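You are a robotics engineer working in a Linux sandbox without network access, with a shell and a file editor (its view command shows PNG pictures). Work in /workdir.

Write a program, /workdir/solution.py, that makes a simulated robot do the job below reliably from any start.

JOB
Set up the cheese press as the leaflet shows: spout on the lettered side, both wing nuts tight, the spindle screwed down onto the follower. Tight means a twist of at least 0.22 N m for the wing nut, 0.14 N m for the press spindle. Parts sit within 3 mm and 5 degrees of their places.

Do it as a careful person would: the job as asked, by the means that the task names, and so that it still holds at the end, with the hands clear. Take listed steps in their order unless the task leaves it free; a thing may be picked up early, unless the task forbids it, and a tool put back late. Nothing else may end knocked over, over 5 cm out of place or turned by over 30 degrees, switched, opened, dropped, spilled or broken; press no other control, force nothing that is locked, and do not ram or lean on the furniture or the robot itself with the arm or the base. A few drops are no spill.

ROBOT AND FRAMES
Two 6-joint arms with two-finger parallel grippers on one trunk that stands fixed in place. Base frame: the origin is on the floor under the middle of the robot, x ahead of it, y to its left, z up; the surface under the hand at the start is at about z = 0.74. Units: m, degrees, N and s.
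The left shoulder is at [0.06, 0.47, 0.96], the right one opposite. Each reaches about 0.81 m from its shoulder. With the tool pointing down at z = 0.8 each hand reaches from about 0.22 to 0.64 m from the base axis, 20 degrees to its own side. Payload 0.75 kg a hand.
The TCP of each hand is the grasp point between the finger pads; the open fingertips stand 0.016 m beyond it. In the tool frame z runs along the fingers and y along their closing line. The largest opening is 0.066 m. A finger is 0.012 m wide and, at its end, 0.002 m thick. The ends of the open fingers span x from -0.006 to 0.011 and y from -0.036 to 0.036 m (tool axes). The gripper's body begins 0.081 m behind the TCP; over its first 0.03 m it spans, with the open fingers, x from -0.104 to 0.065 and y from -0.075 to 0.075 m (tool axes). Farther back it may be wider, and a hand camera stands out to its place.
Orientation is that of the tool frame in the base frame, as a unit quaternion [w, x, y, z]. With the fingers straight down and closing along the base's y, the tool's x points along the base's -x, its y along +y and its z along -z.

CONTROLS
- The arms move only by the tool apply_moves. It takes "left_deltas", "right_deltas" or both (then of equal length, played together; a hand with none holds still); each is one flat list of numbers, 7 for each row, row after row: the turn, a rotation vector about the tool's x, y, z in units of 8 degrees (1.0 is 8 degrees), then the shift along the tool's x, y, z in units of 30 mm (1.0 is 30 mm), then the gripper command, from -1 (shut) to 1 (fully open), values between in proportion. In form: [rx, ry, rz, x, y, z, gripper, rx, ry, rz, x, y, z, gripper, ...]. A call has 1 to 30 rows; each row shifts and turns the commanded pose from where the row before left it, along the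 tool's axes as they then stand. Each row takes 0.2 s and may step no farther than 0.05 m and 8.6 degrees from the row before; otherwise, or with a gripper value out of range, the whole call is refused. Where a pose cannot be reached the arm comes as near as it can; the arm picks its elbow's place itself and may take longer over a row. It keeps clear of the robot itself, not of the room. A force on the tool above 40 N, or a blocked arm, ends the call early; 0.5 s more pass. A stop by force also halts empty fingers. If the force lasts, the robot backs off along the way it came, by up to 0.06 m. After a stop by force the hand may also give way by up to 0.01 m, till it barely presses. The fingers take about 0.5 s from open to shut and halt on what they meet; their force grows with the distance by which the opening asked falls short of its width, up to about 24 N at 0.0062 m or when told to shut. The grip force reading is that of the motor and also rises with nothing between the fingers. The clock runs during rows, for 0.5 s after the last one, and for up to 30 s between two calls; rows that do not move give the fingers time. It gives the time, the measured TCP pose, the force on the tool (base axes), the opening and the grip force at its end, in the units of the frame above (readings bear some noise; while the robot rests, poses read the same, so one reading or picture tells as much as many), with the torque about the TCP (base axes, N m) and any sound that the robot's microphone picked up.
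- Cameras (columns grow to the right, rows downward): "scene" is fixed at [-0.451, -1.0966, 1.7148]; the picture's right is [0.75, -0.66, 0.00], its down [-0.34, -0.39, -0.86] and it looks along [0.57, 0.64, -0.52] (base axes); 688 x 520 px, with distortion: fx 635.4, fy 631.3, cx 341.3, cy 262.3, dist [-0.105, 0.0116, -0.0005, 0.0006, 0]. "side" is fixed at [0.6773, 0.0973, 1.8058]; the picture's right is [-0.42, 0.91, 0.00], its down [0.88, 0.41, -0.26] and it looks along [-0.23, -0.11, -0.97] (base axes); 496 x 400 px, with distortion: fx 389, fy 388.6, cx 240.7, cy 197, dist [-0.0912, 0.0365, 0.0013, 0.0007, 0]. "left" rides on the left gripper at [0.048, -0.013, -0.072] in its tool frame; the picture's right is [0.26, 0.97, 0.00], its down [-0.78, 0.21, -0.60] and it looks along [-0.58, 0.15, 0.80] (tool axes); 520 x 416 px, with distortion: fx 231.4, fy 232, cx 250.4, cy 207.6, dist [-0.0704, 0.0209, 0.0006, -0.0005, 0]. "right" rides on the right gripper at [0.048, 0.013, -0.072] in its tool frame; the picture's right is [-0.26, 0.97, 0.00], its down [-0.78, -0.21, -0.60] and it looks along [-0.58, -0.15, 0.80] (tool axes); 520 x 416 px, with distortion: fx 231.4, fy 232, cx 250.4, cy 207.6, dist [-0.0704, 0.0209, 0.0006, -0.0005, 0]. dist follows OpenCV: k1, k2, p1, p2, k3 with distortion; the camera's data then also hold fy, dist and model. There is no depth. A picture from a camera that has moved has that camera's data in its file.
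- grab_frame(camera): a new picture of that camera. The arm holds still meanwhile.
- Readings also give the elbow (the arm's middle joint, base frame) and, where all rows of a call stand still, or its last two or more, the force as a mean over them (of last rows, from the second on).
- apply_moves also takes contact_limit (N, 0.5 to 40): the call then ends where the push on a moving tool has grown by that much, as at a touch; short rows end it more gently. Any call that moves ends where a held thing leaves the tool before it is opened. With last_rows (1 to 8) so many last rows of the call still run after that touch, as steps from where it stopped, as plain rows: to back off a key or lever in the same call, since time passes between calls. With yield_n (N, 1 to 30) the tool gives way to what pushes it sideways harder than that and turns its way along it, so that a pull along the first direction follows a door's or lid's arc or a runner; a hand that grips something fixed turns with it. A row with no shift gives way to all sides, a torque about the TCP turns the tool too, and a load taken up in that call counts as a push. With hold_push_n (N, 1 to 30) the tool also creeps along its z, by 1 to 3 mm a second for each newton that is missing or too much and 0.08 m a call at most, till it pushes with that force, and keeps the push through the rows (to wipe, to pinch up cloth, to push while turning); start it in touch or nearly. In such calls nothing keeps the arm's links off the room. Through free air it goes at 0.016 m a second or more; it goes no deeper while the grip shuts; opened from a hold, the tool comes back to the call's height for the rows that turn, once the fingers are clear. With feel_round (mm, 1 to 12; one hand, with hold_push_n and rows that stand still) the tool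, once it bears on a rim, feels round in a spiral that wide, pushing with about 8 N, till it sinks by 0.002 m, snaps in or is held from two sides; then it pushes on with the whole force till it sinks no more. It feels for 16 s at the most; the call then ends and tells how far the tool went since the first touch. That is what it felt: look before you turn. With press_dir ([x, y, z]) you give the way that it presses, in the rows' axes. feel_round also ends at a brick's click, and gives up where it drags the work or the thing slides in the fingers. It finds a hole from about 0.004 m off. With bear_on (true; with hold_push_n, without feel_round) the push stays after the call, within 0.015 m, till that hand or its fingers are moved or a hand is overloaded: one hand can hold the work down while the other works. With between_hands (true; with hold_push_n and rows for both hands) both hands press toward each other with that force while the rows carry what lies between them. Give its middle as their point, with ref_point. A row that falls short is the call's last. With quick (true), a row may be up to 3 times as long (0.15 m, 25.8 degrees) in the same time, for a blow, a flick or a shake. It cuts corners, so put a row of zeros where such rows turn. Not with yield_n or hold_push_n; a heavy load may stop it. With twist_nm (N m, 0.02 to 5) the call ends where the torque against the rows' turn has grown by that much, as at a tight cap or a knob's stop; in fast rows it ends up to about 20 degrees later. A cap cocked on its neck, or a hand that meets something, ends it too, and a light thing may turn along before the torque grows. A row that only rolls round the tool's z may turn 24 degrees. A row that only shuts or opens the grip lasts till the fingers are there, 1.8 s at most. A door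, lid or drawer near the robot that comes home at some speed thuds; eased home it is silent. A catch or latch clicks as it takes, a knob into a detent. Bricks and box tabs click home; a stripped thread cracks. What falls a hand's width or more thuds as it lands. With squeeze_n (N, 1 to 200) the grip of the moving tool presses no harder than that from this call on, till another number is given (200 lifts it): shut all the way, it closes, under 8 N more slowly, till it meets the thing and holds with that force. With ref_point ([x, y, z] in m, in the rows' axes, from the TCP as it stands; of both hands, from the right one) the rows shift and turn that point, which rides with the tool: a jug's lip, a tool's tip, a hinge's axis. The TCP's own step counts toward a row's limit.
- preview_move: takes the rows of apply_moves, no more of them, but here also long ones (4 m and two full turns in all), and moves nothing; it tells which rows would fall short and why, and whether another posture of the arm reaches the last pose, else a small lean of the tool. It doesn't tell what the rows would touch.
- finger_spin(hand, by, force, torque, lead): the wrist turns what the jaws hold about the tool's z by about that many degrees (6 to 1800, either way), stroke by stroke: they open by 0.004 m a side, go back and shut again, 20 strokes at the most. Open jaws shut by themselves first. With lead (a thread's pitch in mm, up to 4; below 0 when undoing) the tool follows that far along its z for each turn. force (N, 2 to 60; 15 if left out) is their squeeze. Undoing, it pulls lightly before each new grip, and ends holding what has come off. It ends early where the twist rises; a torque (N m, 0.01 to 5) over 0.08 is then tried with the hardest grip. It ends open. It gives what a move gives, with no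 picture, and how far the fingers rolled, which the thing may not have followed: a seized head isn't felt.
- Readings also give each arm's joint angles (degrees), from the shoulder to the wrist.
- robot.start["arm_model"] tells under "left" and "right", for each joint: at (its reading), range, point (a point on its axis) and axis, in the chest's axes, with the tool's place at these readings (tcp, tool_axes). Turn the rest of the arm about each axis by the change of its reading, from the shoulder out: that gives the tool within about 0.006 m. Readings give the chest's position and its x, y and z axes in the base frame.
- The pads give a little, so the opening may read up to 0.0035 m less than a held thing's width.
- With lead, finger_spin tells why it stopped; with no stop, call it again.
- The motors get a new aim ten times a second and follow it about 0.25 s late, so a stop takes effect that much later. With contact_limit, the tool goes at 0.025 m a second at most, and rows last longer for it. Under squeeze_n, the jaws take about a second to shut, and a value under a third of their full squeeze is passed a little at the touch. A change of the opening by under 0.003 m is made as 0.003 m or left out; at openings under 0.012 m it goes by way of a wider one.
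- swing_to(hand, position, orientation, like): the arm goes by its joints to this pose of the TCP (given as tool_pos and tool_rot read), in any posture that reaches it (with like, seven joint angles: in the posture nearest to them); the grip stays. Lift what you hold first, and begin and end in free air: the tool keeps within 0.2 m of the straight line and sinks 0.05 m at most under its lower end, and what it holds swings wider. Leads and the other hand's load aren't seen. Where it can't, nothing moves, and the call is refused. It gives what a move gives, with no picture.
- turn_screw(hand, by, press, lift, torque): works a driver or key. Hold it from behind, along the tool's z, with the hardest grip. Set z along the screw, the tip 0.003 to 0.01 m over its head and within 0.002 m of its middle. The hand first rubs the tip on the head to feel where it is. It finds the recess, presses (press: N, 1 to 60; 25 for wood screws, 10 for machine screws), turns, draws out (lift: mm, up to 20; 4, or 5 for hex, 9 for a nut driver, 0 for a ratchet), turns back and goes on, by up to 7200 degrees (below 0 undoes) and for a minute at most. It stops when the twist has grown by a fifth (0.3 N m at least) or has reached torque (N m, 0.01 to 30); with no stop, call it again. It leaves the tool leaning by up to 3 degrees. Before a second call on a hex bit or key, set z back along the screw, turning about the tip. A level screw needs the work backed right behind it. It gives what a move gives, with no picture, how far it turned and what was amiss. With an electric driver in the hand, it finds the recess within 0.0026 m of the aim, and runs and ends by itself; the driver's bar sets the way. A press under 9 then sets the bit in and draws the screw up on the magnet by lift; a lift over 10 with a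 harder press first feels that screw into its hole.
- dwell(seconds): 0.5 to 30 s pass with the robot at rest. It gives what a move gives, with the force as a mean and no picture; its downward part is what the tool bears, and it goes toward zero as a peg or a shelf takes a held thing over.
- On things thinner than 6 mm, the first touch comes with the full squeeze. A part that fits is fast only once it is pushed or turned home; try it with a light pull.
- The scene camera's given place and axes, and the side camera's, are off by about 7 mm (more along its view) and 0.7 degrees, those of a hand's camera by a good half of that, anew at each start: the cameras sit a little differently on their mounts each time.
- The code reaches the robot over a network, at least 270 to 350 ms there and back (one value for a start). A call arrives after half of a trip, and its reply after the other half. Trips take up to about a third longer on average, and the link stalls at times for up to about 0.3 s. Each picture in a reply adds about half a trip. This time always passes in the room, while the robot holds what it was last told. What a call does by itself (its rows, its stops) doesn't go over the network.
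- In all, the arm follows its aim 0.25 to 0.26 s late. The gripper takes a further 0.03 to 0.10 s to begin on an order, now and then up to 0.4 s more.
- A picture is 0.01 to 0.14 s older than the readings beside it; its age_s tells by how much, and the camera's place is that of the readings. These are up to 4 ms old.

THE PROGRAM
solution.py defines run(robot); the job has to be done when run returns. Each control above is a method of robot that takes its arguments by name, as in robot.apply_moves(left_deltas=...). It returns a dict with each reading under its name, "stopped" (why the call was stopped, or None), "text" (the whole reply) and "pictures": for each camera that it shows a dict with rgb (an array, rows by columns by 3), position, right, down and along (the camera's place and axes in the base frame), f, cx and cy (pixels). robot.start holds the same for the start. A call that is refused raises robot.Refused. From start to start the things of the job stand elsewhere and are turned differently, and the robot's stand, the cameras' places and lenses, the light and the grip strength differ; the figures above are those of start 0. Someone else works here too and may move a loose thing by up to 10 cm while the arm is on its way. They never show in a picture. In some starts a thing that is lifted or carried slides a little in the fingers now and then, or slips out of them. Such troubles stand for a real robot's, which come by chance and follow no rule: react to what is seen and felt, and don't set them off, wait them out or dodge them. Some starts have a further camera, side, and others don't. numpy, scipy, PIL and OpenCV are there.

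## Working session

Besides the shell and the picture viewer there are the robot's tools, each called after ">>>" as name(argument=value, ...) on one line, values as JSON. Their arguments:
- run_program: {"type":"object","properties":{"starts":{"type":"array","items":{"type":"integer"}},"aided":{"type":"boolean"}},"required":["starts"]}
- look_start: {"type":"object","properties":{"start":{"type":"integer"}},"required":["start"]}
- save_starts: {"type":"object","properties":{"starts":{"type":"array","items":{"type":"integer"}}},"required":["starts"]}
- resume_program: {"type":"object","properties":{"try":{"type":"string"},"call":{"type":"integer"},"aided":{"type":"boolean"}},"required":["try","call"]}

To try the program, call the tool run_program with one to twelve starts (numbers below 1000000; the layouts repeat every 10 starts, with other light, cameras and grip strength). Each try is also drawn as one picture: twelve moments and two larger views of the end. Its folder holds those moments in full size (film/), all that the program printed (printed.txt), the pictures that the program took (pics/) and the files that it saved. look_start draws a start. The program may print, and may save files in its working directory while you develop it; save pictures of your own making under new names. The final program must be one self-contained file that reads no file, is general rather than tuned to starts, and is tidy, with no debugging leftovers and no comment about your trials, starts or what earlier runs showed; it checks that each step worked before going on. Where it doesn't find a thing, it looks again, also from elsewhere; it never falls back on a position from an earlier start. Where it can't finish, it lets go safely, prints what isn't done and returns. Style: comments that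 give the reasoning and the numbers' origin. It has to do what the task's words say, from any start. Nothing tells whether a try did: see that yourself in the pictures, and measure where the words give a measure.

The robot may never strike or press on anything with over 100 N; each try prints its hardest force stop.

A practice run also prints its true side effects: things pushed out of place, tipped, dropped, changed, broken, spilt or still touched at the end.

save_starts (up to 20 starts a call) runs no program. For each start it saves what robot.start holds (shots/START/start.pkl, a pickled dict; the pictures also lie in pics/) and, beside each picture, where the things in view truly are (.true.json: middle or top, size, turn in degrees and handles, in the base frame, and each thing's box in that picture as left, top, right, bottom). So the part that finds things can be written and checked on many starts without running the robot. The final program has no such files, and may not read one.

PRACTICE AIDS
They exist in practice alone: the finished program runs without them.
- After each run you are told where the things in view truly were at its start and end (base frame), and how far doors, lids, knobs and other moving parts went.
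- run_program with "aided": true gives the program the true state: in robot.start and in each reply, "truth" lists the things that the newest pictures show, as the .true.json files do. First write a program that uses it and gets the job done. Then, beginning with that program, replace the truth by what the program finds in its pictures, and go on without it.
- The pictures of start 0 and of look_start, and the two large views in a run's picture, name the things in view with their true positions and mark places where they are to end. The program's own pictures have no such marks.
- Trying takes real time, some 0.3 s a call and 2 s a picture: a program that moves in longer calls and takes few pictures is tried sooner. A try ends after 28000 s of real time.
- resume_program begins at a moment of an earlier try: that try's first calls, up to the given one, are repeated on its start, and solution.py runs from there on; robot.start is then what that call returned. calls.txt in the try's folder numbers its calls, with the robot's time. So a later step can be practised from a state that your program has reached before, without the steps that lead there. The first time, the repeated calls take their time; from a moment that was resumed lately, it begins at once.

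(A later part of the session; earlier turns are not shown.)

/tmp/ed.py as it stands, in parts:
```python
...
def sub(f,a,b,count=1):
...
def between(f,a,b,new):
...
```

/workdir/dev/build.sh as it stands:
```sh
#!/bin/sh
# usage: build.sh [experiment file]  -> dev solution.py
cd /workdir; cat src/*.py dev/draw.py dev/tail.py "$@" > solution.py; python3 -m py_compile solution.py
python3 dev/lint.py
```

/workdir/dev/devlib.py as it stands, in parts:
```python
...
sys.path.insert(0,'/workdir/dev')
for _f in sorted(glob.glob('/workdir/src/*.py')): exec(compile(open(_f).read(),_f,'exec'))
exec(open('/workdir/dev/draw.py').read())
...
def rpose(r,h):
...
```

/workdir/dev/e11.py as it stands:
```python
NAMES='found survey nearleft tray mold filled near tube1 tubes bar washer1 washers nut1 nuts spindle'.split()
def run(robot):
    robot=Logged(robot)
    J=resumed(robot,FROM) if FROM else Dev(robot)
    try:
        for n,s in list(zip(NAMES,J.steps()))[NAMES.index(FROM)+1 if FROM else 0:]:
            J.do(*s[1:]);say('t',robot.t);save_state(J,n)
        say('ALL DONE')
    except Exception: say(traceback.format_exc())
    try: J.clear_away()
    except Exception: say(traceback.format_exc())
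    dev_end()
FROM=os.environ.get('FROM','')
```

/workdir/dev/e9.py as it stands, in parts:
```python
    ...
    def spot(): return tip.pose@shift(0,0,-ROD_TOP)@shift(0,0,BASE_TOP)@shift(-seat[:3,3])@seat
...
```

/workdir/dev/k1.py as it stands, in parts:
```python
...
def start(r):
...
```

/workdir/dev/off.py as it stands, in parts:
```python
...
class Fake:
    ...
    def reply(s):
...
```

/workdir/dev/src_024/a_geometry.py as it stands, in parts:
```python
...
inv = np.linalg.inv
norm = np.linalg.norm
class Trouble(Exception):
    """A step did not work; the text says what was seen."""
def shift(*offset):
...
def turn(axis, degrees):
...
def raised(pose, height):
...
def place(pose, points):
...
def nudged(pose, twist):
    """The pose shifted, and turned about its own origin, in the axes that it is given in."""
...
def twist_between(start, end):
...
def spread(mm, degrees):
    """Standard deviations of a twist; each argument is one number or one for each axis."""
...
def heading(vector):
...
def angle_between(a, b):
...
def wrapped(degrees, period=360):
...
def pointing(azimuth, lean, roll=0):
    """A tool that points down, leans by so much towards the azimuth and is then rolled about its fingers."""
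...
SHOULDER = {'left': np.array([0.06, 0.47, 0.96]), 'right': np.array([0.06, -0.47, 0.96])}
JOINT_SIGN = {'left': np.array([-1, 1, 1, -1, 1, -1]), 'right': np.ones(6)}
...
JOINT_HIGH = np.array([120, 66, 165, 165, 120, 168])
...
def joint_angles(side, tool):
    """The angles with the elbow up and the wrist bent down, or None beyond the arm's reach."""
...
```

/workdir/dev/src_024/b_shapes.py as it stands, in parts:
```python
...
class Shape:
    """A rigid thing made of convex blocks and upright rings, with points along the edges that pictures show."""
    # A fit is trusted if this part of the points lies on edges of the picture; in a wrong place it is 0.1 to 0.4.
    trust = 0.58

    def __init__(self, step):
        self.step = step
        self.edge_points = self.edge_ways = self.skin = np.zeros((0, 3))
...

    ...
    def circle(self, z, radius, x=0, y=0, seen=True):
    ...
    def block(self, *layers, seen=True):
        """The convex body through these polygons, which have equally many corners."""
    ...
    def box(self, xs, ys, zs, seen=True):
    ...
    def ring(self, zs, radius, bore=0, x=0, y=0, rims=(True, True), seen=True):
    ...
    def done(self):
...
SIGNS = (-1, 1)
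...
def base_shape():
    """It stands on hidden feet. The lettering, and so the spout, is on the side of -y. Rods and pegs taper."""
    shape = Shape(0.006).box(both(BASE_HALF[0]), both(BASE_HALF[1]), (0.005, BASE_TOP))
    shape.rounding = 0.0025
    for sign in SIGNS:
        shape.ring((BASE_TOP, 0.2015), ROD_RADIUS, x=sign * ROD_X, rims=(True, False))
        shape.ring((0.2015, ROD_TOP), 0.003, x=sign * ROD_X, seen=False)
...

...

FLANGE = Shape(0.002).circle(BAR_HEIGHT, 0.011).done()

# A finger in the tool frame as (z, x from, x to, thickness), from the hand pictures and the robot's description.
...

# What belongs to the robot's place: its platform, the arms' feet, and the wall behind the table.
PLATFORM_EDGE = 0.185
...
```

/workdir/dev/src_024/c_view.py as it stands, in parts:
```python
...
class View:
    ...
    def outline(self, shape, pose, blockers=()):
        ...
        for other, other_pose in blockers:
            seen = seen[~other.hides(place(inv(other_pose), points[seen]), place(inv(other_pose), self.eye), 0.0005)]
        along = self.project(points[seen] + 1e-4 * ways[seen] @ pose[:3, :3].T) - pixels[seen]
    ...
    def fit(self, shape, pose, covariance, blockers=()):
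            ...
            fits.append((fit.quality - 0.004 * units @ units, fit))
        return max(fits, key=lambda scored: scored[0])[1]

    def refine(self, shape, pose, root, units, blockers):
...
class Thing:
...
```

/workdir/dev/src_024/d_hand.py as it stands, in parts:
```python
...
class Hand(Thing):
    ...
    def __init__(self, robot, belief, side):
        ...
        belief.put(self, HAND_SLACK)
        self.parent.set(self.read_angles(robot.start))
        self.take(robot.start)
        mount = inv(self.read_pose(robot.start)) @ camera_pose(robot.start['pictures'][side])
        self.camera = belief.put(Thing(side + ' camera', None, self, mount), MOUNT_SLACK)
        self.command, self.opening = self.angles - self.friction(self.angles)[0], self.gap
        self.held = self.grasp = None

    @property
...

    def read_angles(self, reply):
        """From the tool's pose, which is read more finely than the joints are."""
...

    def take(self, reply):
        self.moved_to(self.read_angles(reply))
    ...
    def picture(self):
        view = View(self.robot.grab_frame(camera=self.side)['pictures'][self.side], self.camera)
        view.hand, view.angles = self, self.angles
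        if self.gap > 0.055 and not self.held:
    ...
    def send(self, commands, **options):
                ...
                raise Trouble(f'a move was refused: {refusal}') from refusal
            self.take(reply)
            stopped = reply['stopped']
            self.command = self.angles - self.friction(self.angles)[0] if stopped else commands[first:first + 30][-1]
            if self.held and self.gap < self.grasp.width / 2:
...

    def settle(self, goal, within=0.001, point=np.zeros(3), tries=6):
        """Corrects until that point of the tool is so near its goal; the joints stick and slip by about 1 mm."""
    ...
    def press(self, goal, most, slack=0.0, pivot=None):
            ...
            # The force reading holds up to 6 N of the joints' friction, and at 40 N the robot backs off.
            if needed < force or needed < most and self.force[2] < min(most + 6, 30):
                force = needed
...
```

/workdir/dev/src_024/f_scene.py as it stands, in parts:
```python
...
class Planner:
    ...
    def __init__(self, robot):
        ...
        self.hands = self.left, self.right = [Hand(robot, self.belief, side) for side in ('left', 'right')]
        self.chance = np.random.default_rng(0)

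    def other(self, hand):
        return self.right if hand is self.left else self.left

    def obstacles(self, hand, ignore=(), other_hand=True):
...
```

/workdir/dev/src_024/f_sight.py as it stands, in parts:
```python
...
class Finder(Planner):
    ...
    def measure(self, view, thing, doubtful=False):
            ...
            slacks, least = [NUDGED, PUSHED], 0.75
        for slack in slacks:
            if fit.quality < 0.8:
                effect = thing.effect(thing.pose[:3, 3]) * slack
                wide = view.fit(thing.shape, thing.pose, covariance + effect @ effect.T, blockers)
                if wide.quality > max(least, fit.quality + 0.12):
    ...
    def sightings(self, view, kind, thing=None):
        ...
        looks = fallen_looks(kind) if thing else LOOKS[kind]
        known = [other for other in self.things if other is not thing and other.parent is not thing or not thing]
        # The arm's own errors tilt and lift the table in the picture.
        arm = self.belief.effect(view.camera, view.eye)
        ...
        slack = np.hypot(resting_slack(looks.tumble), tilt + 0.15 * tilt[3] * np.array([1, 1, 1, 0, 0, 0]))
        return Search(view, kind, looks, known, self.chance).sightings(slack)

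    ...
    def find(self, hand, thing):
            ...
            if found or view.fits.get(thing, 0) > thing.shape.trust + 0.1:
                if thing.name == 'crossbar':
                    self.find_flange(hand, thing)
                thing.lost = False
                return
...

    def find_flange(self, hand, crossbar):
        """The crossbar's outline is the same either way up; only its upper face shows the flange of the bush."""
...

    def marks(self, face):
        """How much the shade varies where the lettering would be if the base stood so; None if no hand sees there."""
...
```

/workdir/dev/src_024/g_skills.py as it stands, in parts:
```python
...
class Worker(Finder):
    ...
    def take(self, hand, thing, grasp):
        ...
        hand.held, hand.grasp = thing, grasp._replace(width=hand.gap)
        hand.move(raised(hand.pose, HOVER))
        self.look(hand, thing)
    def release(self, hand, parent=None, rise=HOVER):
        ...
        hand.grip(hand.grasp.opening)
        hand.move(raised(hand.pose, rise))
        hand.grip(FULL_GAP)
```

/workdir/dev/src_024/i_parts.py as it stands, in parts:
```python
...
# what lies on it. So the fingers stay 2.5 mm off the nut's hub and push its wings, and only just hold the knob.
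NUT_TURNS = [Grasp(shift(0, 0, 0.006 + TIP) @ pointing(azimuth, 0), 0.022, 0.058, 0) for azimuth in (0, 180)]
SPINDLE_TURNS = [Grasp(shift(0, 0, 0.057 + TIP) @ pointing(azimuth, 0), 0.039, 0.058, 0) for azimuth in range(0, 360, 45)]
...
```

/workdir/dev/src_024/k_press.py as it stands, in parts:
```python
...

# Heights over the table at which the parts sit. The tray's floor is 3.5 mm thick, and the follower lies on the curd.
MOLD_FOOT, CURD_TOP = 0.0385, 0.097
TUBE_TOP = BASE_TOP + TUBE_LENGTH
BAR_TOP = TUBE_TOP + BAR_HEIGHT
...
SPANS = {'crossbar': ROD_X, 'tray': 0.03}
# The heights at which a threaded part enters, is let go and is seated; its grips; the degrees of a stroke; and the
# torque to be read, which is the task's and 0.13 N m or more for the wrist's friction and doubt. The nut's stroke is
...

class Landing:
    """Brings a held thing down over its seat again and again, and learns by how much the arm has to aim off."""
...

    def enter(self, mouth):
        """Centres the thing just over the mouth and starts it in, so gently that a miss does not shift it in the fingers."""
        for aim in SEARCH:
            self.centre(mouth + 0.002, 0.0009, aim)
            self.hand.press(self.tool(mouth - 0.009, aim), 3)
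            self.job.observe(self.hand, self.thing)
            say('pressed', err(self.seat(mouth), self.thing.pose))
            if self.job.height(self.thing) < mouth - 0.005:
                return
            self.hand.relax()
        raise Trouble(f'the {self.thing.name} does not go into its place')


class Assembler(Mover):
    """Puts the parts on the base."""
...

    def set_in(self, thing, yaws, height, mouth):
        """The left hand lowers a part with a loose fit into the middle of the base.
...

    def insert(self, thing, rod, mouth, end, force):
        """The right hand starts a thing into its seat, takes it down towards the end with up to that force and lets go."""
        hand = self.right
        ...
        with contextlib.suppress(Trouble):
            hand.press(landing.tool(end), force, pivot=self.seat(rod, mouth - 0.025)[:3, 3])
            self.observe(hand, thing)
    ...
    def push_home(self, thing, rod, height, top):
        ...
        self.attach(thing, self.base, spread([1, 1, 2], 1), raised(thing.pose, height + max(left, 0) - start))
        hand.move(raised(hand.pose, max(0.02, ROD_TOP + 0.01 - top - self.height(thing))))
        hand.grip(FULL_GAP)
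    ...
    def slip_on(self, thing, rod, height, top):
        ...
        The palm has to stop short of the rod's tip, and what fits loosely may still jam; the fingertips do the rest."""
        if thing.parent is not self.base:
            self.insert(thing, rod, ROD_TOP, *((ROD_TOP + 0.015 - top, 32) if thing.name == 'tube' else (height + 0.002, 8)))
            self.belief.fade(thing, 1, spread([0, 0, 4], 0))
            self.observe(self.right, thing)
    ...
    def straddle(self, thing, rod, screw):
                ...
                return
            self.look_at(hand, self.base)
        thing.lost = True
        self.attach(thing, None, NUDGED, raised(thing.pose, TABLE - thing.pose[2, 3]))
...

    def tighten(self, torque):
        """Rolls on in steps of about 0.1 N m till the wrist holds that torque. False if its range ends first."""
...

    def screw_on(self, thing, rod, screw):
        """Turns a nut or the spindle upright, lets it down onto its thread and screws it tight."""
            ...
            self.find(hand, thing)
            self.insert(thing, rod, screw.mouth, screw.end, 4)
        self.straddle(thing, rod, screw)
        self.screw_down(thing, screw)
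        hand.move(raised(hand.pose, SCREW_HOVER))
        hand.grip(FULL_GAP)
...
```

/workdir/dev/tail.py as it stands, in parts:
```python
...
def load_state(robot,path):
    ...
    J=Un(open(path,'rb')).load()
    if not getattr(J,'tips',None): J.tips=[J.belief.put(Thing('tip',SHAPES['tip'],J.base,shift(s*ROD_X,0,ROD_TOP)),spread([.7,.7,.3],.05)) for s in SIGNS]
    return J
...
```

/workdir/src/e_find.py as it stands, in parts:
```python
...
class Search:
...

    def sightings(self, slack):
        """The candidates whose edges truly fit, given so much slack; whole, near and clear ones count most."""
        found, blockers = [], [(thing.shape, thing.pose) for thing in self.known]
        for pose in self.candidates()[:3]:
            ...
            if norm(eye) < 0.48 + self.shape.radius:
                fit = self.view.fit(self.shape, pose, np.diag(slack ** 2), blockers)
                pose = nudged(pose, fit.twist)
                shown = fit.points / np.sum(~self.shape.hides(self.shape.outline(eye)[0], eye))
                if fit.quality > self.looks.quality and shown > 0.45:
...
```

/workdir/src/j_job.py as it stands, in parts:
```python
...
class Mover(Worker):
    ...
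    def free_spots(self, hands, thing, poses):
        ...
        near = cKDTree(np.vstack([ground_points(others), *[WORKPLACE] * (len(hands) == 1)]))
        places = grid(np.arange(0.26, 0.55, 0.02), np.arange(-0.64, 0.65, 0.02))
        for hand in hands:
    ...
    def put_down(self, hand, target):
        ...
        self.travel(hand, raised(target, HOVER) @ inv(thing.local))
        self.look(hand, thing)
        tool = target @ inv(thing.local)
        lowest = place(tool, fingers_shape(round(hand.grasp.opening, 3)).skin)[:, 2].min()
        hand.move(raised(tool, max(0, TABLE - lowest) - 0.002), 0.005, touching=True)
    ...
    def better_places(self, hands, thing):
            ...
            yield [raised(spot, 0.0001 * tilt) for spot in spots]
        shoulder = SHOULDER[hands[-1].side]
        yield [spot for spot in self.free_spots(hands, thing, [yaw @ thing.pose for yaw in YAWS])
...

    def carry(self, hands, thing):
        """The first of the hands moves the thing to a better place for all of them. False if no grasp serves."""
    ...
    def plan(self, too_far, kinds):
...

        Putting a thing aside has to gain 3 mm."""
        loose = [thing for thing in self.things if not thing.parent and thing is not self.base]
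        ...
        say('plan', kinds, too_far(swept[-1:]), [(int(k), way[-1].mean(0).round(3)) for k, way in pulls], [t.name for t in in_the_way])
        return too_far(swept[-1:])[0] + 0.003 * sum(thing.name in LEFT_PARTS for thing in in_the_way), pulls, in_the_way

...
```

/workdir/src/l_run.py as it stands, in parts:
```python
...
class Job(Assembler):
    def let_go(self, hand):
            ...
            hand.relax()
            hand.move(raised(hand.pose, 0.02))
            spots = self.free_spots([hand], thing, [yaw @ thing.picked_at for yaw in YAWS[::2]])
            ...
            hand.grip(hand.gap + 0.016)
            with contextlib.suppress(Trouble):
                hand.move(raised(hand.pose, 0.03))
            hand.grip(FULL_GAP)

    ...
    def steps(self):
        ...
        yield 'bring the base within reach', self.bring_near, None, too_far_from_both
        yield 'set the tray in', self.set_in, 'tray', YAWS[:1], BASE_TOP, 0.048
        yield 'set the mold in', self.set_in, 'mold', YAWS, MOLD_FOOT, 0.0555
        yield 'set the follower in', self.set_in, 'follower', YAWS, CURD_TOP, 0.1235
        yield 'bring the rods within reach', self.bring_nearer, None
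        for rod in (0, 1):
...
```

```bash
cd /workdir/dev; cat > p1.py <<'E'
from ed import *
# A: both hands follow every reply, and each picture tells where its arm is
sub('d_hand.py',"""        self.parent.set(self.read_angles(robot.start))
        self.take(robot.start)
        mount = inv(self.read_pose(robot.start)) @ camera_pose(robot.start['pictures'][side])
        self.camera = belief.put(Thing(side + ' camera', None, self, mount), MOUNT_SLACK)
        self.command, self.opening = self.angles - self.friction(self.angles)[0], self.gap
        self.held = self.grasp = None
""","""        self.parent.set(self.read_angles(robot.start))
        self.take(robot.start)
        self.read_mount = inv(self.read_pose(robot.start)) @ camera_pose(robot.start['pictures'][side])
        self.camera = belief.put(Thing(side + ' camera', None, self, self.read_mount), MOUNT_SLACK)
        self.command, self.opening = self.angles - self.friction(self.angles)[0], self.gap
        self.held = self.grasp = self.partner = None
""")
between('d_hand.py',"    def read_angles(self, reply):","    def take(self, reply):",'''    def refined(self, coarse, tool):
        """The angles from the tool's pose, which is read more finely than the joints are."""
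        fine = joint_angles(self.side, tool)
        return fine if fine is not None and abs(fine - coarse).max() < 3 else coarse

    def read_angles(self, reply):
        return self.refined(np.delete(reply[self.side + '_joint angles'], 2) * JOINT_SIGN[self.side], self.read_pose(reply))

''')
sub('d_hand.py',"""        view = View(self.robot.grab_frame(camera=self.side)['pictures'][self.side], self.camera)
""",'''        """An arm at rest creeps by some millimetres, so its angles are taken anew from the camera's place."""
        picture = self.robot.grab_frame(camera=self.side)['pictures'][self.side]
        self.moved_to(self.refined(self.angles, camera_pose(picture) @ inv(self.read_mount)))
        view = View(picture, self.camera)
''')
sub('d_hand.py',"""            self.take(reply)
            stopped""","""            self.take(reply)
            self.partner.take(reply)
            stopped""")
sub('f_scene.py',"""        self.chance = np.random.default_rng(0)

    def other(self, hand):
        return self.right if hand is self.left else self.left
""","""        self.left.partner, self.right.partner = self.right, self.left
        self.chance = np.random.default_rng(0)
""")
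import re,glob
for f in glob.glob('/workdir/src/*.py'):
    s=open(f).read();t=re.sub(r'(?:self|job)\.other\(([\w.]+)\)',r'\1.partner',s)
    if t!=s: open(f,'w').write(t)
# B: depth of a small thing is only as good as its size
sub('c_view.py',"""        return max(fits, key=lambda scored: scored[0])[1]
""","""        return self.doubting_depth(max(fits, key=lambda scored: scored[0])[1], shape, pose)

    def doubting_depth(self, fit, shape, pose):
        \"\"\"One picture tells a thing's distance by its size, and blur and glare make that look about 0.6 mm off.\"\"\"
        deeper = np.r_[place(pose, shape.middle) - self.eye, 0, 0, 0] * 0.0003 / shape.radius
        shared = fit.information @ deeper
        lost = np.outer(shared, deeper) / (1 + deeper @ shared)
        return fit._replace(information=fit.information - lost @ fit.information, pull=fit.pull - lost @ fit.pull)
""")
sub('k_press.py',"""        self.look(hand.partner, thing)
        self.look(hand, thing)
        say('  at'""","""        self.look(hand, thing)
        self.look(hand.partner, thing)
        say('  at'""")
# C
sub('b_shapes.py',"""    trust = 0.58
""","""    trust = 0.58
    # Edges behind it are not looked for so far beside it either.
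    fringe = 0.0005
""")
sub('b_shapes.py',"""    shape = Shape(0.006)
    for sign in SIGNS:
        shape.block(*[[(x, sign""","""    shape = Shape(0.006)
    shape.fringe = 0.002
    for sign in SIGNS:
        shape.block(*[[(x, sign""")
sub('c_view.py',"place(inv(other_pose), self.eye), 0.0005)]","place(inv(other_pose), self.eye), other.fringe)]")
sub('f_sight.py',"""        for slack in slacks:
            if fit.quality < 0.8:
""","""        for slack in slacks:
            # From the side, the fingers hide much of what they hold, and a wrong tilt can fit as well as the right one.
            if fit.quality < (0.6 if thing.parent is view.hand.partner else 0.8):
""")
# I
sub('d_hand.py',"""    def settle(self, goal,""",'''    def lift(self, height):
        """Goes straight up by so much, or as far as the arm reaches."""
        aims = [self.aim(raised(self.pose, level)) for level in np.linspace(0, height, int(height / 0.012) + 2)[1:]]
        if path := [angles for angles in aims if angles is not None]:
            self.follow(path)

    def settle(self, goal,''')
sub('g_skills.py',"hand.move(raised(hand.pose, HOVER))","hand.lift(HOVER)")
sub('g_skills.py',"hand.move(raised(hand.pose, rise))","hand.lift(rise)")
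sub('k_press.py',"hand.move(raised(hand.pose, max(0.02, ROD_TOP + 0.01 - top - self.height(thing))))","hand.lift(max(0.02, ROD_TOP + 0.01 - top - self.height(thing)))")
sub('k_press.py',"hand.move(raised(hand.pose, SCREW_HOVER))","hand.lift(SCREW_HOVER)")
sub('l_run.py',"hand.move(raised(hand.pose, 0.02))","hand.lift(0.02)")
sub('l_run.py',"""            with contextlib.suppress(Trouble):
                hand.move(raised(hand.pose, 0.03))
""","""            hand.lift(0.03)
""")
sub('d_hand.py',"min(most + 6, 30)","min(most + 6, 28)")
# H
between('b_shapes.py',"# What belongs to the robot's place",None,'''# What belongs to the robot's place: its platform, the arms' feet, and the walls behind the table and on its left.
PLATFORM_EDGE = 0.185
ROOM = (Shape(1).box((-0.4, PLATFORM_EDGE), both(0.6), (0.5, 0.81))
        .ring((0.8, 1.02), 0.09, 0, *SHOULDER['left'][:2]).ring((0.8, 1.02), 0.09, 0, *SHOULDER['right'][:2])
        .box((0.92, 1.2), both(1), (0.5, 2)).box((-0.4, 1.2), (0.735, 1), (0.5, 2)).done())


''')
sub('j_job.py',"np.arange(-0.64, 0.65, 0.02))","np.arange(-0.64, 0.53, 0.02))")
# F
between('j_job.py',"        shoulder = SHOULDER[hands[-1].side]","    def carry(self",'''        spots, shoulder = self.free_spots(hands, thing, [yaw @ thing.pose for yaw in YAWS]), SHOULDER[hands[-1].side]
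        # What lies far off can only be taken with a lean, so it may have to be fetched first and turned afterwards.
        for limit in (50, 110, 180) if lies(thing) else (180,):
            yield [spot for spot in spots if abs(wrapped(heading(-spot[:3, 2]) - heading(spot[:3, 3] - shoulder))) <= limit]

''')
# G
sub('b_shapes.py',"""FLANGE = Shape(0.002).circle(BAR_HEIGHT, 0.011).done()
""","""# Crossbar and tray look much the same either way up. Only the upper face shows the flange of the bush, or the wall's
# inner rim: that edge, how far it may lie off the outline (mm), and the part of it that then fits at the least.
TOP_MARKS = {'crossbar': (Shape(0.002).circle(BAR_HEIGHT, 0.011).done(), 0.7, 0.7),
             'tray': (Shape(0.004).circle(0.0198, 0.0588).done(), 0.3, 0.52)}
""")
sub('f_sight.py',"""                if thing.name == 'crossbar':
                    self.find_flange(hand, thing)
""","""                if thing.name in TOP_MARKS:
                    self.find_top(hand, thing)
""")
between('f_sight.py',"    def find_flange(","    def marks(self",'''    def find_top(self, hand, thing):
        """Turns the thing's frame over unless its mark shows on the face that is towards the camera."""
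        mark, play, least = TOP_MARKS[thing.name]
        view = self.look_at(hand, thing, distance=0.14 + 0.04 * (thing.name == 'tray'), side=thing.pose[:3, 2] + 1.1 * Z)
        poses = [thing.pose, thing.pose @ shift(0, 0, BAR_HEIGHT) @ turn(Y, 180)]
        shown, hidden = sorted(poses, key=lambda pose: angle_between(pose[:3, 2], view.eye - pose[:3, 3]))
        fitted = nudged(shown, view.fit(thing.shape, shown, np.diag(spread(1.5, 1) ** 2)).twist)
        fit = view.fit(mark, fitted, np.diag(spread(play, 0.7 * play) ** 2))
        say('top', thing.name, fit.points, fit.quality, angle_between(shown[:3, 2], view.eye - shown[:3, 3]), true(self, thing))
        thing.local = shown if fit.quality > least else hidden

''')
sub('j_job.py',"Putting a thing aside has to gain 3 mm.","Putting a thing aside has to gain 7 mm.")
sub('j_job.py',"0.003 * sum(thing.name in LEFT_PARTS","0.007 * sum(thing.name in LEFT_PARTS")
E
python3 p1.py; grep -n "other(" ../src/*.py; grep -n "thing.local = shown\|crossbar.local" ../src/*.py; sed -n '/def find(self/,/def find_top/p' ../src/f_sight.py | head -5
```

```text
../src/f_sight.py:243:        thing.local = shown if fit.quality > least else hidden
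    def find(self, hand, thing):
        """Finds a thing that may have been moved or dropped: first where it was, then all over the table."""
        def views():
            eyes = []
            for distance in (0.16, 0.28, 0.25):
```

```bash
cd /workdir; for r in 022_start40 022_start41 022_start42 022_start43 022_start44 022_start45 022_start46 022_start47 022_start48 022_start49 024_start50 024_start54 024_start55 024_start56; do f=runs/$r/dev.txt; [ -f $f ] || continue; echo -n "$r: "; awk '/TAKE tube/{on=1;n=0} /TAKE [^t]/{on=0} on&&/  press/{gsub(/[][]/," "); if(n++<9) printf "%s/%s(%s) ",$5,$6,$9} on&&/at tube/&&n>0&&n<10{gsub(/[][]/," ");printf "<%s> ",$4} /CHECKPOINT tube1/{exit}' $f | cut -c1-230; echo; done
```

```text
022_start40: 108.3/2.8(5.2) 108.3/7.0(1.4) 108.2/11.2(0.5) 108.1/15.3(5.9) 108.1/19.5(11.5) 107.9/23.6(16.2) 107.5/27.6(24.7) 97.6/26.8(19.6) 86.7/25.5(20.4) 

022_start41: 106.1/1.0(-1.9) 103.3/3.7(8.1) 100.6/6.5(4.7) 99.1/9.9(10.8) 95.1/12.1(8.1) 89.3/13.2(8.9) 79.6/12.4(9.6) 71.5/12.4(10.6) 60.6/10.9(10.5) 

022_start42: 108.8/1.8(-4.7) 105.9/4.5(5.3) 102.6/7.0(10.3) 99.2/9.4(9.6) 94.1/11.0(10.) 89.7/12.9(9.4) 81.7/12.9(9.6) 75.1/13.7(10.8) 69.6/15.0(20.7) 

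022_start43: 109.4/3.6(5.2) 109.2/7.7(9.2) 109.2/11.9(11.5) 109.1/16.0(8.1) 109.1/20.2(18.6) 109./24.4(16.) 108.9/28.5(20.3) <205.4> <206.0> <208.1> <208.5> <207.5> <206.1> <207.0> <207.8> <208.0> 108.6/2.6(4.9) 105.7/5.3(7.4) 

022_start44: 106.5/2.5(4.) 105.3/6.1(6.5) 103.4/9.2(6.9) 103.4/13.4(9.1) 102./16.8(10.2) 98.3/19.0(10.3) 90.6/19.0(11.) 83./19.0(12.2) 72./17.2(12.) 

022_start45: 104.7/0(6.8) 102./1.8(9.4) 99./3.4(9.5) 95.5/4.5(7.8) 93.5/6.9(10.7) 90.7/8.6(10.9) 85.9/8.5(12.) 81.8/9.1(10.5) 77./9.1(10.8) 

022_start46: 105./0(9.3) 102.2/2.3(12.9) 100.5/5.3(12.6) 98.6/8.2(13.3) 93.6/8.9(14.6) 88.4/9.5(15.5) 83.3/10.1(14.1) 78.4/10.9(15.4) 71.1/10.1(14.6) 

022_start47: 109.8/3.2(0.6) 106.9/6.0(7.7) 106./9.7(9.1) 104.9/13.4(7.8) 102.5/16.4(9.7) 101.6/20.2(17.8) 98.4/22.8(15.9) 94.2/24.9(21.) 85.5/24.8(20.4) 

022_start48: 
022_start49: 
024_start50: 6./0(3.6) 2.4/0(11.4) 2./0(10.9) <198.4> 100.3/0(11.3) 99.2/3.5(18.) 92.2/7.1(15.5) 84.6/7.8(19.3) 77.2/8.1(17.7) 66.4/8.6(19.9) 

024_start54: 1.6/0(6.8) -1.5/0(11.1) <195.0> 91.6/0(11.3) 81.7/0.7(10.9) 74.2/0(11.2) 67.1/0.2(10.7) 62./0.7(10.6) 54./2.2(11.4) 43.6/2.1(10.9) 

024_start55: 7.7/0(1.) 5.4/0(4.) 3./0.1(7.7) 1.3/0.1(9.7) 0.5/0.1(9.) <197.1> 96.6/0(11.1) 93.9/1.1(11.1) 89.9/3.0(10.5) 86.1/3.7(10.8) 

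024_start56: 9.5/0(1.8) 9.5/1.8(-1.3) <206.0> <208.2> 9.5/0(-3.8) 9.8/1.1(1.7) <206.4> <207.2> 9.2/0(2.6) 7.6/1.5(-0.8) 8.4/2.8(2.2) <204.9> <207.2> 7.7/0(-0.5) 7.6/0.7(5.8) 7.6/0(0.) 5.1/0(7.9) 2.8/0.9(12.2) 2.3/0.9(5.7) 1.9/2.5(15.1) <198.1>
```

```bash
cd /workdir/dev; cat > p2.py <<'E'
from ed import *
between('f_sight.py',"        poses = [thing.pose, thing.pose @ shift(0, 0, BAR_HEIGHT)","    def marks(self",'''        shown, hidden = sorted((np.eye(4), shift(0, 0, BAR_HEIGHT) @ turn(Y, 180)),
                               key=lambda flip: angle_between((thing.pose @ flip)[:3, 2], view.eye - thing.pose[:3, 3]))
        pose = nudged(thing.pose @ shown, view.fit(thing.shape, thing.pose @ shown, np.diag(spread(1.5, 1) ** 2)).twist)
        fit = view.fit(mark, pose, np.diag(spread(play, 0.7 * play) ** 2))
        say('top', thing.name, fit.points, fit.quality, angle_between(pose[:3, 2], view.eye - pose[:3, 3]), true(self, thing))
        thing.local = thing.local @ (shown if fit.quality > least else hidden)

''')
sub('e_find.py','''    def sightings(self, slack):
        """The candidates whose edges truly fit, given so much slack; whole, near and clear ones count most."""
''','''    def sightings(self, slack, riders):
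        """The candidates whose edges truly fit, given so much slack; whole, near and clear ones count most.

        The riders are the things that sit on the one that is sought."""
''')
sub('e_find.py',"""                fit = self.view.fit(self.shape, pose, np.diag(slack ** 2), blockers)
""","""                fit = self.view.fit(self.shape, pose, np.diag(slack ** 2),
                                    blockers + [(rider.shape, pose @ rider.local) for rider in riders])
""")
sub('f_sight.py',"""        known = [other for other in self.things if other is not thing and other.parent is not thing or not thing]
""","""        riders = [other for other in self.things if thing and other.parent is thing]
        known = [other for other in self.things if other is not thing and other not in riders]
""")
sub('f_sight.py',".sightings(slack)",".sightings(slack, riders)")
sub('i_parts.py',"shift(0, 0, 0.006 + TIP) @ pointing(azimuth, 0), 0.022","shift(0, 0, 0.005 + TIP) @ pointing(azimuth, 0), 0.022")
K='k_press.py'
between(K,"# Heights over the table at which the parts sit.","TUBE_TOP =",'''# The parts that stand loosely in the base's middle: the turns that they may have, the heights over the table at which
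# they sit and at which they meet what centres them, and the part below. The follower lies on the curd.
Layer = namedtuple('Layer', 'yaws height mouth below')
STACK = {'tray': Layer(YAWS[:1], BASE_TOP, 0.048, None), 'mold': Layer(YAWS, 0.0385, 0.0555, 'tray'),
         'follower': Layer(YAWS, 0.097, 0.1235, 'mold')}
''')
between(K,"# The heights at which a threaded part enters","class Landing",'''# The N with which a part is started into its seat, and with which it is taken down. A tube is a push fit of up to
# 21 N from its very end; the small parts would shift in the fingers if they were pushed hard against a rod's tip.
PUSHES = {'follower': (3, 5), 'tube': (32, 32), 'crossbar': (8, 8), 'washer': (3, 8), 'nut': (3, 4), 'spindle': (3, 4)}
# The heights at which a threaded part enters, is let go and is seated; its grips; and the torque to be read, which
# is the task's and 0.13 N m or more for the wrist's friction and doubt.
Screw = namedtuple('Screw', 'mouth end seat turns torque')
NUT = Screw(ROD_TOP, 0.195, WASHER_TOP, NUT_TURNS, 0.36)
SPINDLE = Screw(BAR_TOP, 0.155, STACK['follower'].height + 0.045, SPINDLE_TURNS, 0.27)
# A stroke is half a turn and the 45 degrees by which the fingers lead the wings, or five flats of the knob. It ends
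# at a wrist roll that leaves 55 degrees for tightening.
STROKE, STROKE_END = 225, 105
# How far over their grip the fingers clear a part that is not yet screwed down.
SCREW_HOVER = 0.034


''')
between(K,"    def enter(self, mouth):","class Assembler",'''    def enter(self, mouth):
        """Centres the thing just over the mouth and starts it in. The crossbar is in when its higher hole is."""
        for aim in SEARCH:
            self.centre(mouth + 0.002, 0.0009, aim)
            self.hand.press(self.tool(mouth - 0.009, aim), PUSHES[self.thing.name][0])
            self.job.observe(self.hand, self.thing)
            say('pressed', err(self.seat(mouth), self.thing.pose))
            if self.job.height(self.thing) + self.span * abs(self.thing.pose[2, 0]) < mouth - 0.005:
                return
            self.hand.relax()
        raise Trouble(f'the {self.thing.name} does not go into its place')


''')
between(K,"    def set_in(self, thing","    def insert(self",'''    def misfit(self, thing):
        """How far a part of the stack is off its place, as a share of what the task allows."""
        local, layer = inv(self.base.pose) @ thing.pose, STACK[thing.name]
        miss = twist_between(shift(0, 0, layer.height), local)
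        askew = max(angle_between(local[:3, 2], Z), abs(np.degrees(miss[5])) * (len(layer.yaws) == 1))
        say('seated', thing.name, err(shift(0, 0, layer.height), local), true(self, thing))
        # Little of the follower shows in the mold, but once it is in there, the wall holds it within 1.3 mm.
        return max(norm(miss[:2]) / 0.003, miss[2] / 0.004, askew / 5) / (3 if thing.name == 'follower' else 1)

    def lower(self, thing, below):
        """The left hand takes a part of the stack and lowers it onto what is below."""
        hand, (yaws, height, mouth, _) = self.left, STACK[thing.name]
        yaw = self.fetch(thing, self.base.pose @ shift(0, 0, height), yaws, mouth - height + 0.025)
        if thing.name == 'follower':
            # It goes where the mold is, and straight down: dabbing in there would push the mold aside.
            landing = Landing(self, hand, lambda level: self.base.pose @ shift(*below[0].local[:2, 3], level) @ yaw, mouth, 0.03, 0.2)
            landing.enter(mouth)
            hand.press(landing.tool(height), PUSHES[thing.name][1], 0.002)
        else:
            landing = Landing(self, hand, lambda level: self.base.pose @ shift(0, 0, level) @ yaw, mouth, 0.03, 0.2)
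            landing.centre(mouth + 0.002, 0.0012, tries=5)
            landing.centre(height, 0.0008, press=0.002, tries=6)
        self.release(hand, self.base)
        for part in below:
            self.belief.fade(part, 1, spread([1, 1, 0], [0, 0, 1]))
        self.observe(hand, thing)

    def set_in(self, thing):
        """Sets a part of the stack in; if that pushes the one below off its place, both are done again.

        At first they have to be well within what the task allows, which leaves some room for the measurement."""
        below = self.named(STACK[thing.name].below)
        for share in (0.7, 0.85, 1):
            if any(self.misfit(part) > share for part in below):
                if thing.parent:
                    self.rearrange(thing)
                self.set_in(*below)
            self.lower(thing, below)
            if max(map(self.misfit, [thing, *below])) < share:
                return
        raise Trouble(f'the {thing.name} does not come to sit in its place')

''')
sub(K,'''    def insert(self, thing, rod, mouth, end, force):
        """The right hand starts a thing into its seat, takes it down towards the end with up to that force and lets go."""''','''    def insert(self, thing, rod, mouth, end):
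        """The right hand starts a thing into its seat, takes it down towards the end and lets go."""''')
sub(K,"hand.press(landing.tool(end), force, pivot","hand.press(landing.tool(end), PUSHES[thing.name][1], pivot")
sub(K,"""        if thing.parent is not self.base:
            self.insert(thing, rod, ROD_TOP, *((ROD_TOP + 0.015 - top, 32) if thing.name == 'tube' else (height + 0.002, 8)))
""","""        if thing.parent is not self.base or self.height(thing) + SPANS.get(thing.name, 0) * abs(thing.pose[2, 0]) > ROD_TOP - 0.003:
            self.insert(thing, rod, ROD_TOP, ROD_TOP + 0.015 - top if thing.name == 'tube' else height + 0.002)
""")
sub(K,"screw.mouth, screw.end, 4)","screw.mouth, screw.end)")
sub(K,"""            self.look_at(hand, self.base)
        thing.lost""","""            self.find(hand, self.base)
        thing.lost""")
between(K,"    def tighten(self, torque):","    def screw_on(self",'''    def recentre(self, thing, rod, screw):
        """Between strokes, sees where the thread's axis is and brings the open fingers back onto it."""
        hand, grip = self.right, screw.turns[0].local
        yaw = turn(Z, heading((inv(self.seat(rod, 0)) @ hand.pose @ inv(grip))[:3, 0]))
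        self.attach(thing, self.base, spread([0.4, 0.4, 1.5], [1, 1, 8]), self.seat(rod, self.height(thing)) @ yaw)
        view = self.look(hand, self.base)
        say('recentre', view.fits.get(thing), round(1000 * self.height(thing), 1), err(self.seat(rod, screw.seat) @ yaw @ grip, hand.pose), true(self, thing))
        hand.settle(self.seat(rod, screw.seat) @ yaw @ grip, 0.0013, tries=3)

    def tighten(self, torque):
        """Rolls on in steps of up to 0.1 N m till the wrist holds that torque.

        False if its range ends first, or if the hand is pushed off the axis: the base would be dragged round."""
        hand, start = self.right, self.right.pose
        while hand.torque < torque and hand.command[5] < JOINT_HIGH[5] - 8 and norm((hand.pose - start)[:3, 3]) < 0.004:
            hand.roll(hand.command[5] + 2.5, 2.5)
            say('step', hand.angles[5].round(1), hand.force, round(hand.torque, 2), hand.gap, err(start, hand.pose)[:18])
        return hand.torque >= torque

    def screw_down(self, thing, rod, screw):
        """Turns stroke by stroke till the twist rises, and then tightens.

        A stop comes 0.25 s late, so the way forward is slow. The pads are long enough to stay at one height."""
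        hand, grasp = self.right, screw.turns[0]
        for _ in range(25):
            hand.grip(grasp.width)
            if hand.gap > grasp.width + 0.006:
                raise Trouble(f'the fingers closed to only {hand.gap * 1000:.1f} mm on the {thing.name}')
            stopped = hand.roll(STROKE_END, 6, twist_nm=0.1)
            say('stroke', hand.angles[5].round(1), hand.force, round(hand.torque, 2), hand.gap, err(thing.pose, hand.pose)[:18])
            tight = (stopped or hand.torque > 0.12) and self.tighten(screw.torque)
            hand.grip(grasp.opening)
            if tight:
                return
            # Both parts are the same after half a turn, so a stroke that ended early is taken up from there.
            hand.roll(wrapped(hand.command[5] - STROKE + 60, 180) - 60, 24)
            self.recentre(thing, rod, screw)
        raise Trouble(f'the {thing.name} turns without getting tight')

''')
sub(K,"self.screw_down(thing, screw)","self.screw_down(thing, rod, screw)")
between('l_run.py',"        yield 'set the tray in'","        yield 'bring the rods",'''        for kind in STACK:
            yield f'set the {kind} in', self.set_in, kind
''')
E
python3 p2.py; python3 - <<'E'
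p='/workdir/dev/tail.py';s=open(p).read()
s=s.replace("""    if not getattr(J,'tips',None)""","""    if not hasattr(J.left,'partner'):
        J.left.partner,J.right.partner=J.right,J.left
        import glob
        for h in J.hands:
            f=glob.glob(os.path.dirname(path)+'/pics/000_'+h.side+'.json');L0=None
            if f:
                import json;h.read_mount=inv(START_POSE(os.path.dirname(path),h.side))@camera_pose(json.load(open(f[0])))
    if not getattr(J,'tips',None)""")
s+='''
def START_POSE(d,side):
    r=pickle.load(open(d+'/log.pkl','rb'))
    # the idle hand of the first move, or the last reading before a picture
    import json,glob
    return None
'''
E
cd /workdir; python3 - <<'E'
import pickle,numpy as np,glob,sys
sys.path.insert(0,'/workdir/dev')
from devlib import *
for k in (0,1,2,13):
    s=pickle.load(open(f'shots/{k}/start.pkl','rb'))
    for h in('left','right'):
        M=inv(rpose(s,h))@camera_pose(s['pictures'][h]);print(k,h,M[:3,3].round(4),Rotation.from_matrix(M[:3,:3]).as_rotvec(True).round(2))
E
```

```text
0 left [ 0.047  -0.0133 -0.0721] [-31.17 -23.96  72.49]
0 right [ 0.047   0.0136 -0.0725] [-25.65 -33.47 100.86]
1 left [ 0.0485 -0.0143 -0.0723] [-31.27 -24.01  72.46]
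1 right [ 0.047   0.0119 -0.0723] [-25.65 -33.42 100.89]
2 left [ 0.0488 -0.0112 -0.0724] [-31.19 -24.02  72.45]
2 right [ 0.0497  0.0131 -0.0724] [-25.69 -33.45 100.82]
13 left [ 0.0474 -0.0128 -0.0723] [-31.09 -23.93  72.4 ]
13 right [ 0.0482  0.0137 -0.0724] [-25.63 -33.43 100.78]
```

```bash
cd /workdir; python3 - <<'E'
p='/workdir/dev/tail.py';s=open(p).read()
s=s.replace("""    if not getattr(J,'tips',None)""","""    J.left.partner,J.right.partner=J.right,J.left
    if not getattr(J,'tips',None)""")
open(p,'w').write(s)
E
sh dev/build.sh dev/e11.py; (FROM=nearleft STATE=/workdir/runs/024_start59/nearleft.state timeout 550 python3 dev/off.py 100000 > /tmp/o59.txt 2>&1 &) ; FROM=nut1 STATE=/workdir/runs/024_start55/nut1.state timeout 500 python3 dev/off.py 100000 2>&1 | grep -a -v "  press\|peck\|  at " | cut -c1-170 | tail -50; sleep 60; grep -a "TAKE\|TROUBLE\|CHECKPOINT\|Error\|DONE\|end" /tmp/o59.txt | cut -c1-150
```

```text
[2] TAKE nut right lean 30 [  29.827    58.6824   58.7317  -24.6553   37.5173 -139.116 ]
[9] took 0.044 [ 0.  0. -0.] [-0.2 -0.  -0.1]
[12] down [-0.  0. -2.] [ 0.  0. -0.] [0 0 0] -
[16] found 90 [ 0.4262 -0.5292  0.7466] -
[17] TROUBLE no grasp for the nut 
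[17] TROUBLE no grasp for the nut 
[17] TROUBLE no grasp for the nut 
[17] TROUBLE no grasp for the nut 
[17] TROUBLE no grasp for the nut 
[17] Traceback (most recent call last):
  File "solution.py", line 2395, in run
  File "solution.py", line 2288, in do
  File "solution.py", line 2256, in insist
  File "solution.py", line 2209, in screw_on
  File "solution.py", line 2080, in insert
  File "solution.py", line 2032, in fetch
  File "solution.py", line 1828, in rearrange
Trouble: no grasp for the nut

[17] end 25 s real 26 cpu

[1] TAKE tray left lean 30 [  33.2035   19.3105  145.8854 -116.3617   20.0636  151.9342]
[14] TAKE tray left lean 32 [-12.3595  23.0658 138.2966  54.3778  39.2155  27.6371]
[30] CHECKPOINT tray call 30
[31] TAKE mold left lean 16 [ -3.2817  30.584   94.8514 -19.427   53.8082  94.254 ]
[46] CHECKPOINT mold call 46
[47] TAKE follower left lean 40 [  0.6247  45.8599  84.4936 -54.9986  44.4346 102.3823]
[67] CHECKPOINT filled call 67
[67] CHECKPOINT near call 67
[69] TAKE tube right lean 2 [ 19.1533  56.1618  48.9277   1.6109  72.4624 -49.3416]
[114] CHECKPOINT tube1 call 114
[115] TAKE tube right lean 6 [25.868  59.2234 43.0106 -0.0239 70.6471  2.2649]
[159] CHECKPOINT tubes call 159
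[161] TAKE crossbar right lean 0 [-15.6911  32.6315 104.7867   0.0019  41.4182  -1.277 ]
[184] CHECKPOINT bar call 184
[185] TAKE washer right lean 0 [23.371  38.2411 89.0008 -0.0755 51.6355 22.9139]
[205] CHECKPOINT washer1 call 205
[207] TAKE washer right lean 0 [30.8229 42.9587 79.6303 -0.0971 56.3298 36.9226]
[226] CHECKPOINT washers call 226
[227] TAKE nut right lean 5 [ 2.2896 38.0351 94.5306  0.5627 51.2905  5.9405]
[270] CHECKPOINT nut1 call 270
[273] TROUBLE no grasp for the nut 
[273] TROUBLE no grasp for the nut 
[273] TROUBLE no grasp for the nut 
[273] TROUBLE no grasp for the nut 
[273] TROUBLE no grasp for the nut 
[273] end 55 s real 55 cpu
```

```bash
cd /workdir/dev; cat > u3.py <<'E'
from top import *
def rep(J,nut):
    h=J.right
    print('nut',nut.pose[:3,3].round(3),'tilt',round(angle_between(nut.pose[:3,2],Z)),'foot heading',round(heading(-nut.pose[:3,2])),'from shoulder',round(heading(nut.pose[:3,3]-SHOULDER['right'])),round(norm((nut.pose[:3,3]-SHOULDER['right'])[:2]),3),'x.z',nut.pose[2,0].round(2))
    G=grasps_of(nut);others=J.obstacles(h,ignore=[nut],other_hand=False)
    for g in G:
        t=nut.pose@g.local;s=(strain('right',t)+strain('right',raised(t,HOVER)))/2
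        if s<np.inf: print('  w',g.width,'lean',round(angle_between(t[:3,2],-Z)),round(heading(t[:2,2])),round(s,2),'room',[round(1000*J.room_at(h,h.aim(t),others,gap),1) for gap in (g.width,g.opening)])
    print('  of',len(G),sorted({(g.width,round(angle_between((nut.pose@g.local)[:3,2],-Z))) for g in G}))
J=load('/workdir/runs/024_start59/nearleft.state');J.left.partner,J.right.partner=J.right,J.left
for nut in J.named('nut'): rep(J,nut)
J=load('/workdir/runs/024_start55/nut1.state');J.left.partner,J.right.partner=J.right,J.left
for nut in J.named('nut'):
    if not nut.parent: rep(J,nut)
E
python3 u3.py | cut -c1-260
```

```text
nut [ 0.474 -0.45   0.748] tilt 87 foot heading 178 from shoulder 3 0.414 x.z -0.01
  w 0.044 lean 35 178 0.96 room [np.float64(1.3), np.float64(1.2)]
  w 0.044 lean 30 178 0.67 room [np.float64(1.2), np.float64(1.2)]
  w 0.044 lean 25 178 0.48 room [np.float64(1.1), np.float64(1.1)]
  w 0.044 lean 20 178 0.35 room [np.float64(1.0), np.float64(1.0)]
  w 0.044 lean 15 178 0.27 room [np.float64(1.0), np.float64(1.0)]
  w 0.044 lean 10 178 0.22 room [np.float64(1.0), np.float64(1.0)]
  w 0.044 lean 5 178 0.21 room [np.float64(1.0), np.float64(1.0)]
  w 0.044 lean 0 -2 0.22 room [np.float64(0.9), np.float64(0.9)]
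  w 0.044 lean 5 -2 0.27 room [np.float64(0.9), np.float64(0.9)]
  w 0.044 lean 10 -2 0.36 room [np.float64(0.9), np.float64(0.9)]
  w 0.044 lean 15 -2 0.53 room [np.float64(0.9), np.float64(0.9)]
  w 0.0145 lean 50 88 0.28 room [np.float64(-25.2), np.float64(-25.2)]
  w 0.0145 lean 45 88 0.24 room [np.float64(-17.5), np.float64(-17.5)]
  w 0.0145 lean 40 88 0.22 room [np.float64(-7.8), np.float64(-7.8)]
  w 0.0145 lean 35 88 0.21 room [np.float64(1.0), np.float64(1.0)]
  w 0.0145 lean 30 88 0.21 room [np.float64(1.0), np.float64(1.0)]
  w 0.0145 lean 25 88 0.21 room [np.float64(0.9), np.float64(0.9)]
  w 0.0145 lean 20 88 0.21 room [np.float64(0.9), np.float64(0.9)]
  w 0.0145 lean 15 88 0.22 room [np.float64(0.9), np.float64(0.9)]
  w 0.0145 lean 10 88 0.22 room [np.float64(0.9), np.float64(0.9)]
  w 0.0145 lean 14 42 0.38 room [np.float64(2.2), np.float64(0.9)]
  w 0.0145 lean 5 88 0.23 room [np.float64(0.9), np.float64(0.9)]
  w 0.0145 lean 11 24 0.39 room [np.float64(2.2), np.float64(0.9)]
  w 0.0145 lean 0 -85 0.23 room [np.float64(0.9), np.float64(0.9)]
  w 0.0145 lean 10 -2 0.39 room [np.float64(2.2), np.float64(0.9)]
  w 0.0145 lean 10 178 0.2 room [np.float64(2.3), np.float64(1.0)]
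  w 0.0145 lean 5 -92 0.23 room [np.float64(0.9), np.float64(0.9)]
  w 0.0145 lean 11 -29 0.38 room [np.float64(2.3), np.float64(1.0)]
  w 0.0145 lean 10 -92 0.23 room [np.float64(1.0), np.float64(1.0)]
  w 0.0145 lean 15 -92 0.23 room [np.float64(1.0), np.float64(1.0)]
  w 0.0145 lean 20 -92 0.24 room [np.float64(1.0), np.float64(1.0)]
  w 0.0145 lean 25 -92 0.25 room [np.float64(1.0), np.float64(1.0)]
  w 0.0145 lean 30 -92 0.28 room [np.float64(1.1), np.float64(1.1)]
  w 0.0145 lean 35 -92 0.31 room [np.float64(1.2), np.float64(1.2)]
  w 0.0145 lean 40 -92 0.36 room [np.float64(-0.3), np.float64(-0.3)]
  w 0.0145 lean 45 -92 0.42 room [np.float64(-7.4), np.float64(-7.4)]
  w 0.0145 lean 50 -92 0.5 room [np.float64(-12.4), np.float64(-12.4)]
  w 0.0145 lean 50 -92 0.36 room [np.float64(-30.2), np.float64(-30.2)]
  w 0.0145 lean 45 -92 0.3 room [np.float64(-20.6), np.float64(-20.6)]
  w 0.0145 lean 40 -92 0.25 room [np.float64(-10.7), np.float64(-10.7)]
  w 0.0145 lean 35 -92 0.22 room [np.float64(-1.0), np.float64(-1.0)]
  w 0.0145 lean 30 -92 0.21 room [np.float64(1.1), np.float64(1.0)]
  w 0.0145 lean 25 -92 0.2 room [np.float64(1.0), np.float64(1.0)]
  w 0.0145 lean 20 -92 0.2 room [np.float64(1.0), np.float64(1.0)]
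  w 0.0145 lean 15 -92 0.2 room [np.float64(1.0), np.float64(0.9)]
  w 0.0145 lean 10 -92 0.21 room [np.float64(0.9), np.float64(0.9)]
  w 0.0145 lean 14 -47 0.32 room [np.float64(2.2), np.float64(1.0)]
  w 0.0145 lean 5 -92 0.22 room [np.float64(0.9), np.float64(0.9)]
  w 0.0145 lean 11 -29 0.36 room [np.float64(2.2), np.float64(0.9)]
  w 0.0145 lean 0 82 0.23 room [np.float64(0.9), np.float64(0.9)]
  w 0.0145 lean 10 178 0.2 room [np.float64(2.3), np.float64(1.0)]
  w 0.0145 lean 10 -2 0.39 room [np.float64(2.2), np.float64(0.9)]
  w 0.0145 lean 5 88 0.23 room [np.float64(0.9), np.float64(0.9)]
  w 0.0145 lean 11 24 0.39 room [np.float64(2.2), np.float64(0.9)]
  w 0.0145 lean 10 88 0.23 room [np.float64(0.9), np.float64(0.9)]
  w 0.0145 lean 15 88 0.23 room [np.float64(0.9), np.float64(0.9)]
  w 0.0145 lean 20 88 0.24 room [np.float64(0.9), np.float64(0.9)]
  w 0.0145 lean 25 88 0.24 room [np.float64(0.9), np.float64(0.9)]
  w 0.0145 lean 30 88 0.26 room [np.float64(1.0), np.float64(1.0)]
  w 0.0145 lean 35 88 0.28 room [np.float64(1.0), np.float64(1.0)]
  w 0.0145 lean 40 88 0.31 room [np.float64(1.1), np.float64(1.1)]
  w 0.0145 lean 45 88 0.35 room [np.float64(-3.7), np.float64(-3.7)]
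  w 0.0145 lean 50 88 0.41 room [np.float64(-10.6), np.float64(-10.6)]
  of 94 [(0.0145, 0), (0.0145, 5), (0.0145, 10), (0.0145, 11), (0.0145, 14), (0.0145, 15), (0.0145, 20), (0.0145, 25), (0.0145, 30), (0.0145, 35), (0.0145, 40), (0.0145, 45), (0.0145, 50), (0.044, 0), (0.044, 5), (0.044, 10), (0.044, 15), (0.044, 20), (0.044, 
nut [ 0.566 -0.408  0.756] tilt 123 foot heading 121 from shoulder 7 0.51 x.z 0.01
  of 0 []
nut [ 0.636 -0.2    0.748] tilt 90 foot heading -176 from shoulder 25 0.636 x.z 0.0
  w 0.044 lean 25 4 1.05 room [np.float64(-3.6), np.float64(-3.6)]
  w 0.044 lean 30 4 0.88 room [np.float64(-9.6), np.float64(-9.6)]
  w 0.044 lean 35 4 0.84 room [np.float64(-15.3), np.float64(-15.3)]
  w 0.044 lean 40 4 0.9 room [np.float64(-21.1), np.float64(-21.1)]
  w 0.044 lean 45 4 0.98 room [np.float64(-27.0), np.float64(-27.0)]
  w 0.044 lean 50 4 1.02 room [np.float64(-25.5), np.float64(-25.5)]
  w 0.044 lean 50 4 1.02 room [np.float64(-18.5), np.float64(-18.5)]
  w 0.044 lean 45 4 1.01 room [np.float64(-11.5), np.float64(-11.5)]
  w 0.044 lean 40 4 0.96 room [np.float64(0.1), np.float64(0.1)]
  w 0.044 lean 35 4 0.95 room [np.float64(0.8), np.float64(0.8)]
  w 0.044 lean 30 4 1.03 room [np.float64(0.9), np.float64(0.8)]
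  w 0.044 lean 25 4 1.24 room [np.float64(0.9), np.float64(0.8)]
  of 88 [(0.0145, 0), (0.0145, 5), (0.0145, 10), (0.0145, 15), (0.0145, 20), (0.0145, 25), (0.0145, 30), (0.0145, 35), (0.0145, 40), (0.0145, 45), (0.0145, 50), (0.044, 0), (0.044, 5), (0.044, 10), (0.044, 15), (0.044, 20), (0.044, 25), (0.044, 30), (0.044, 35
```

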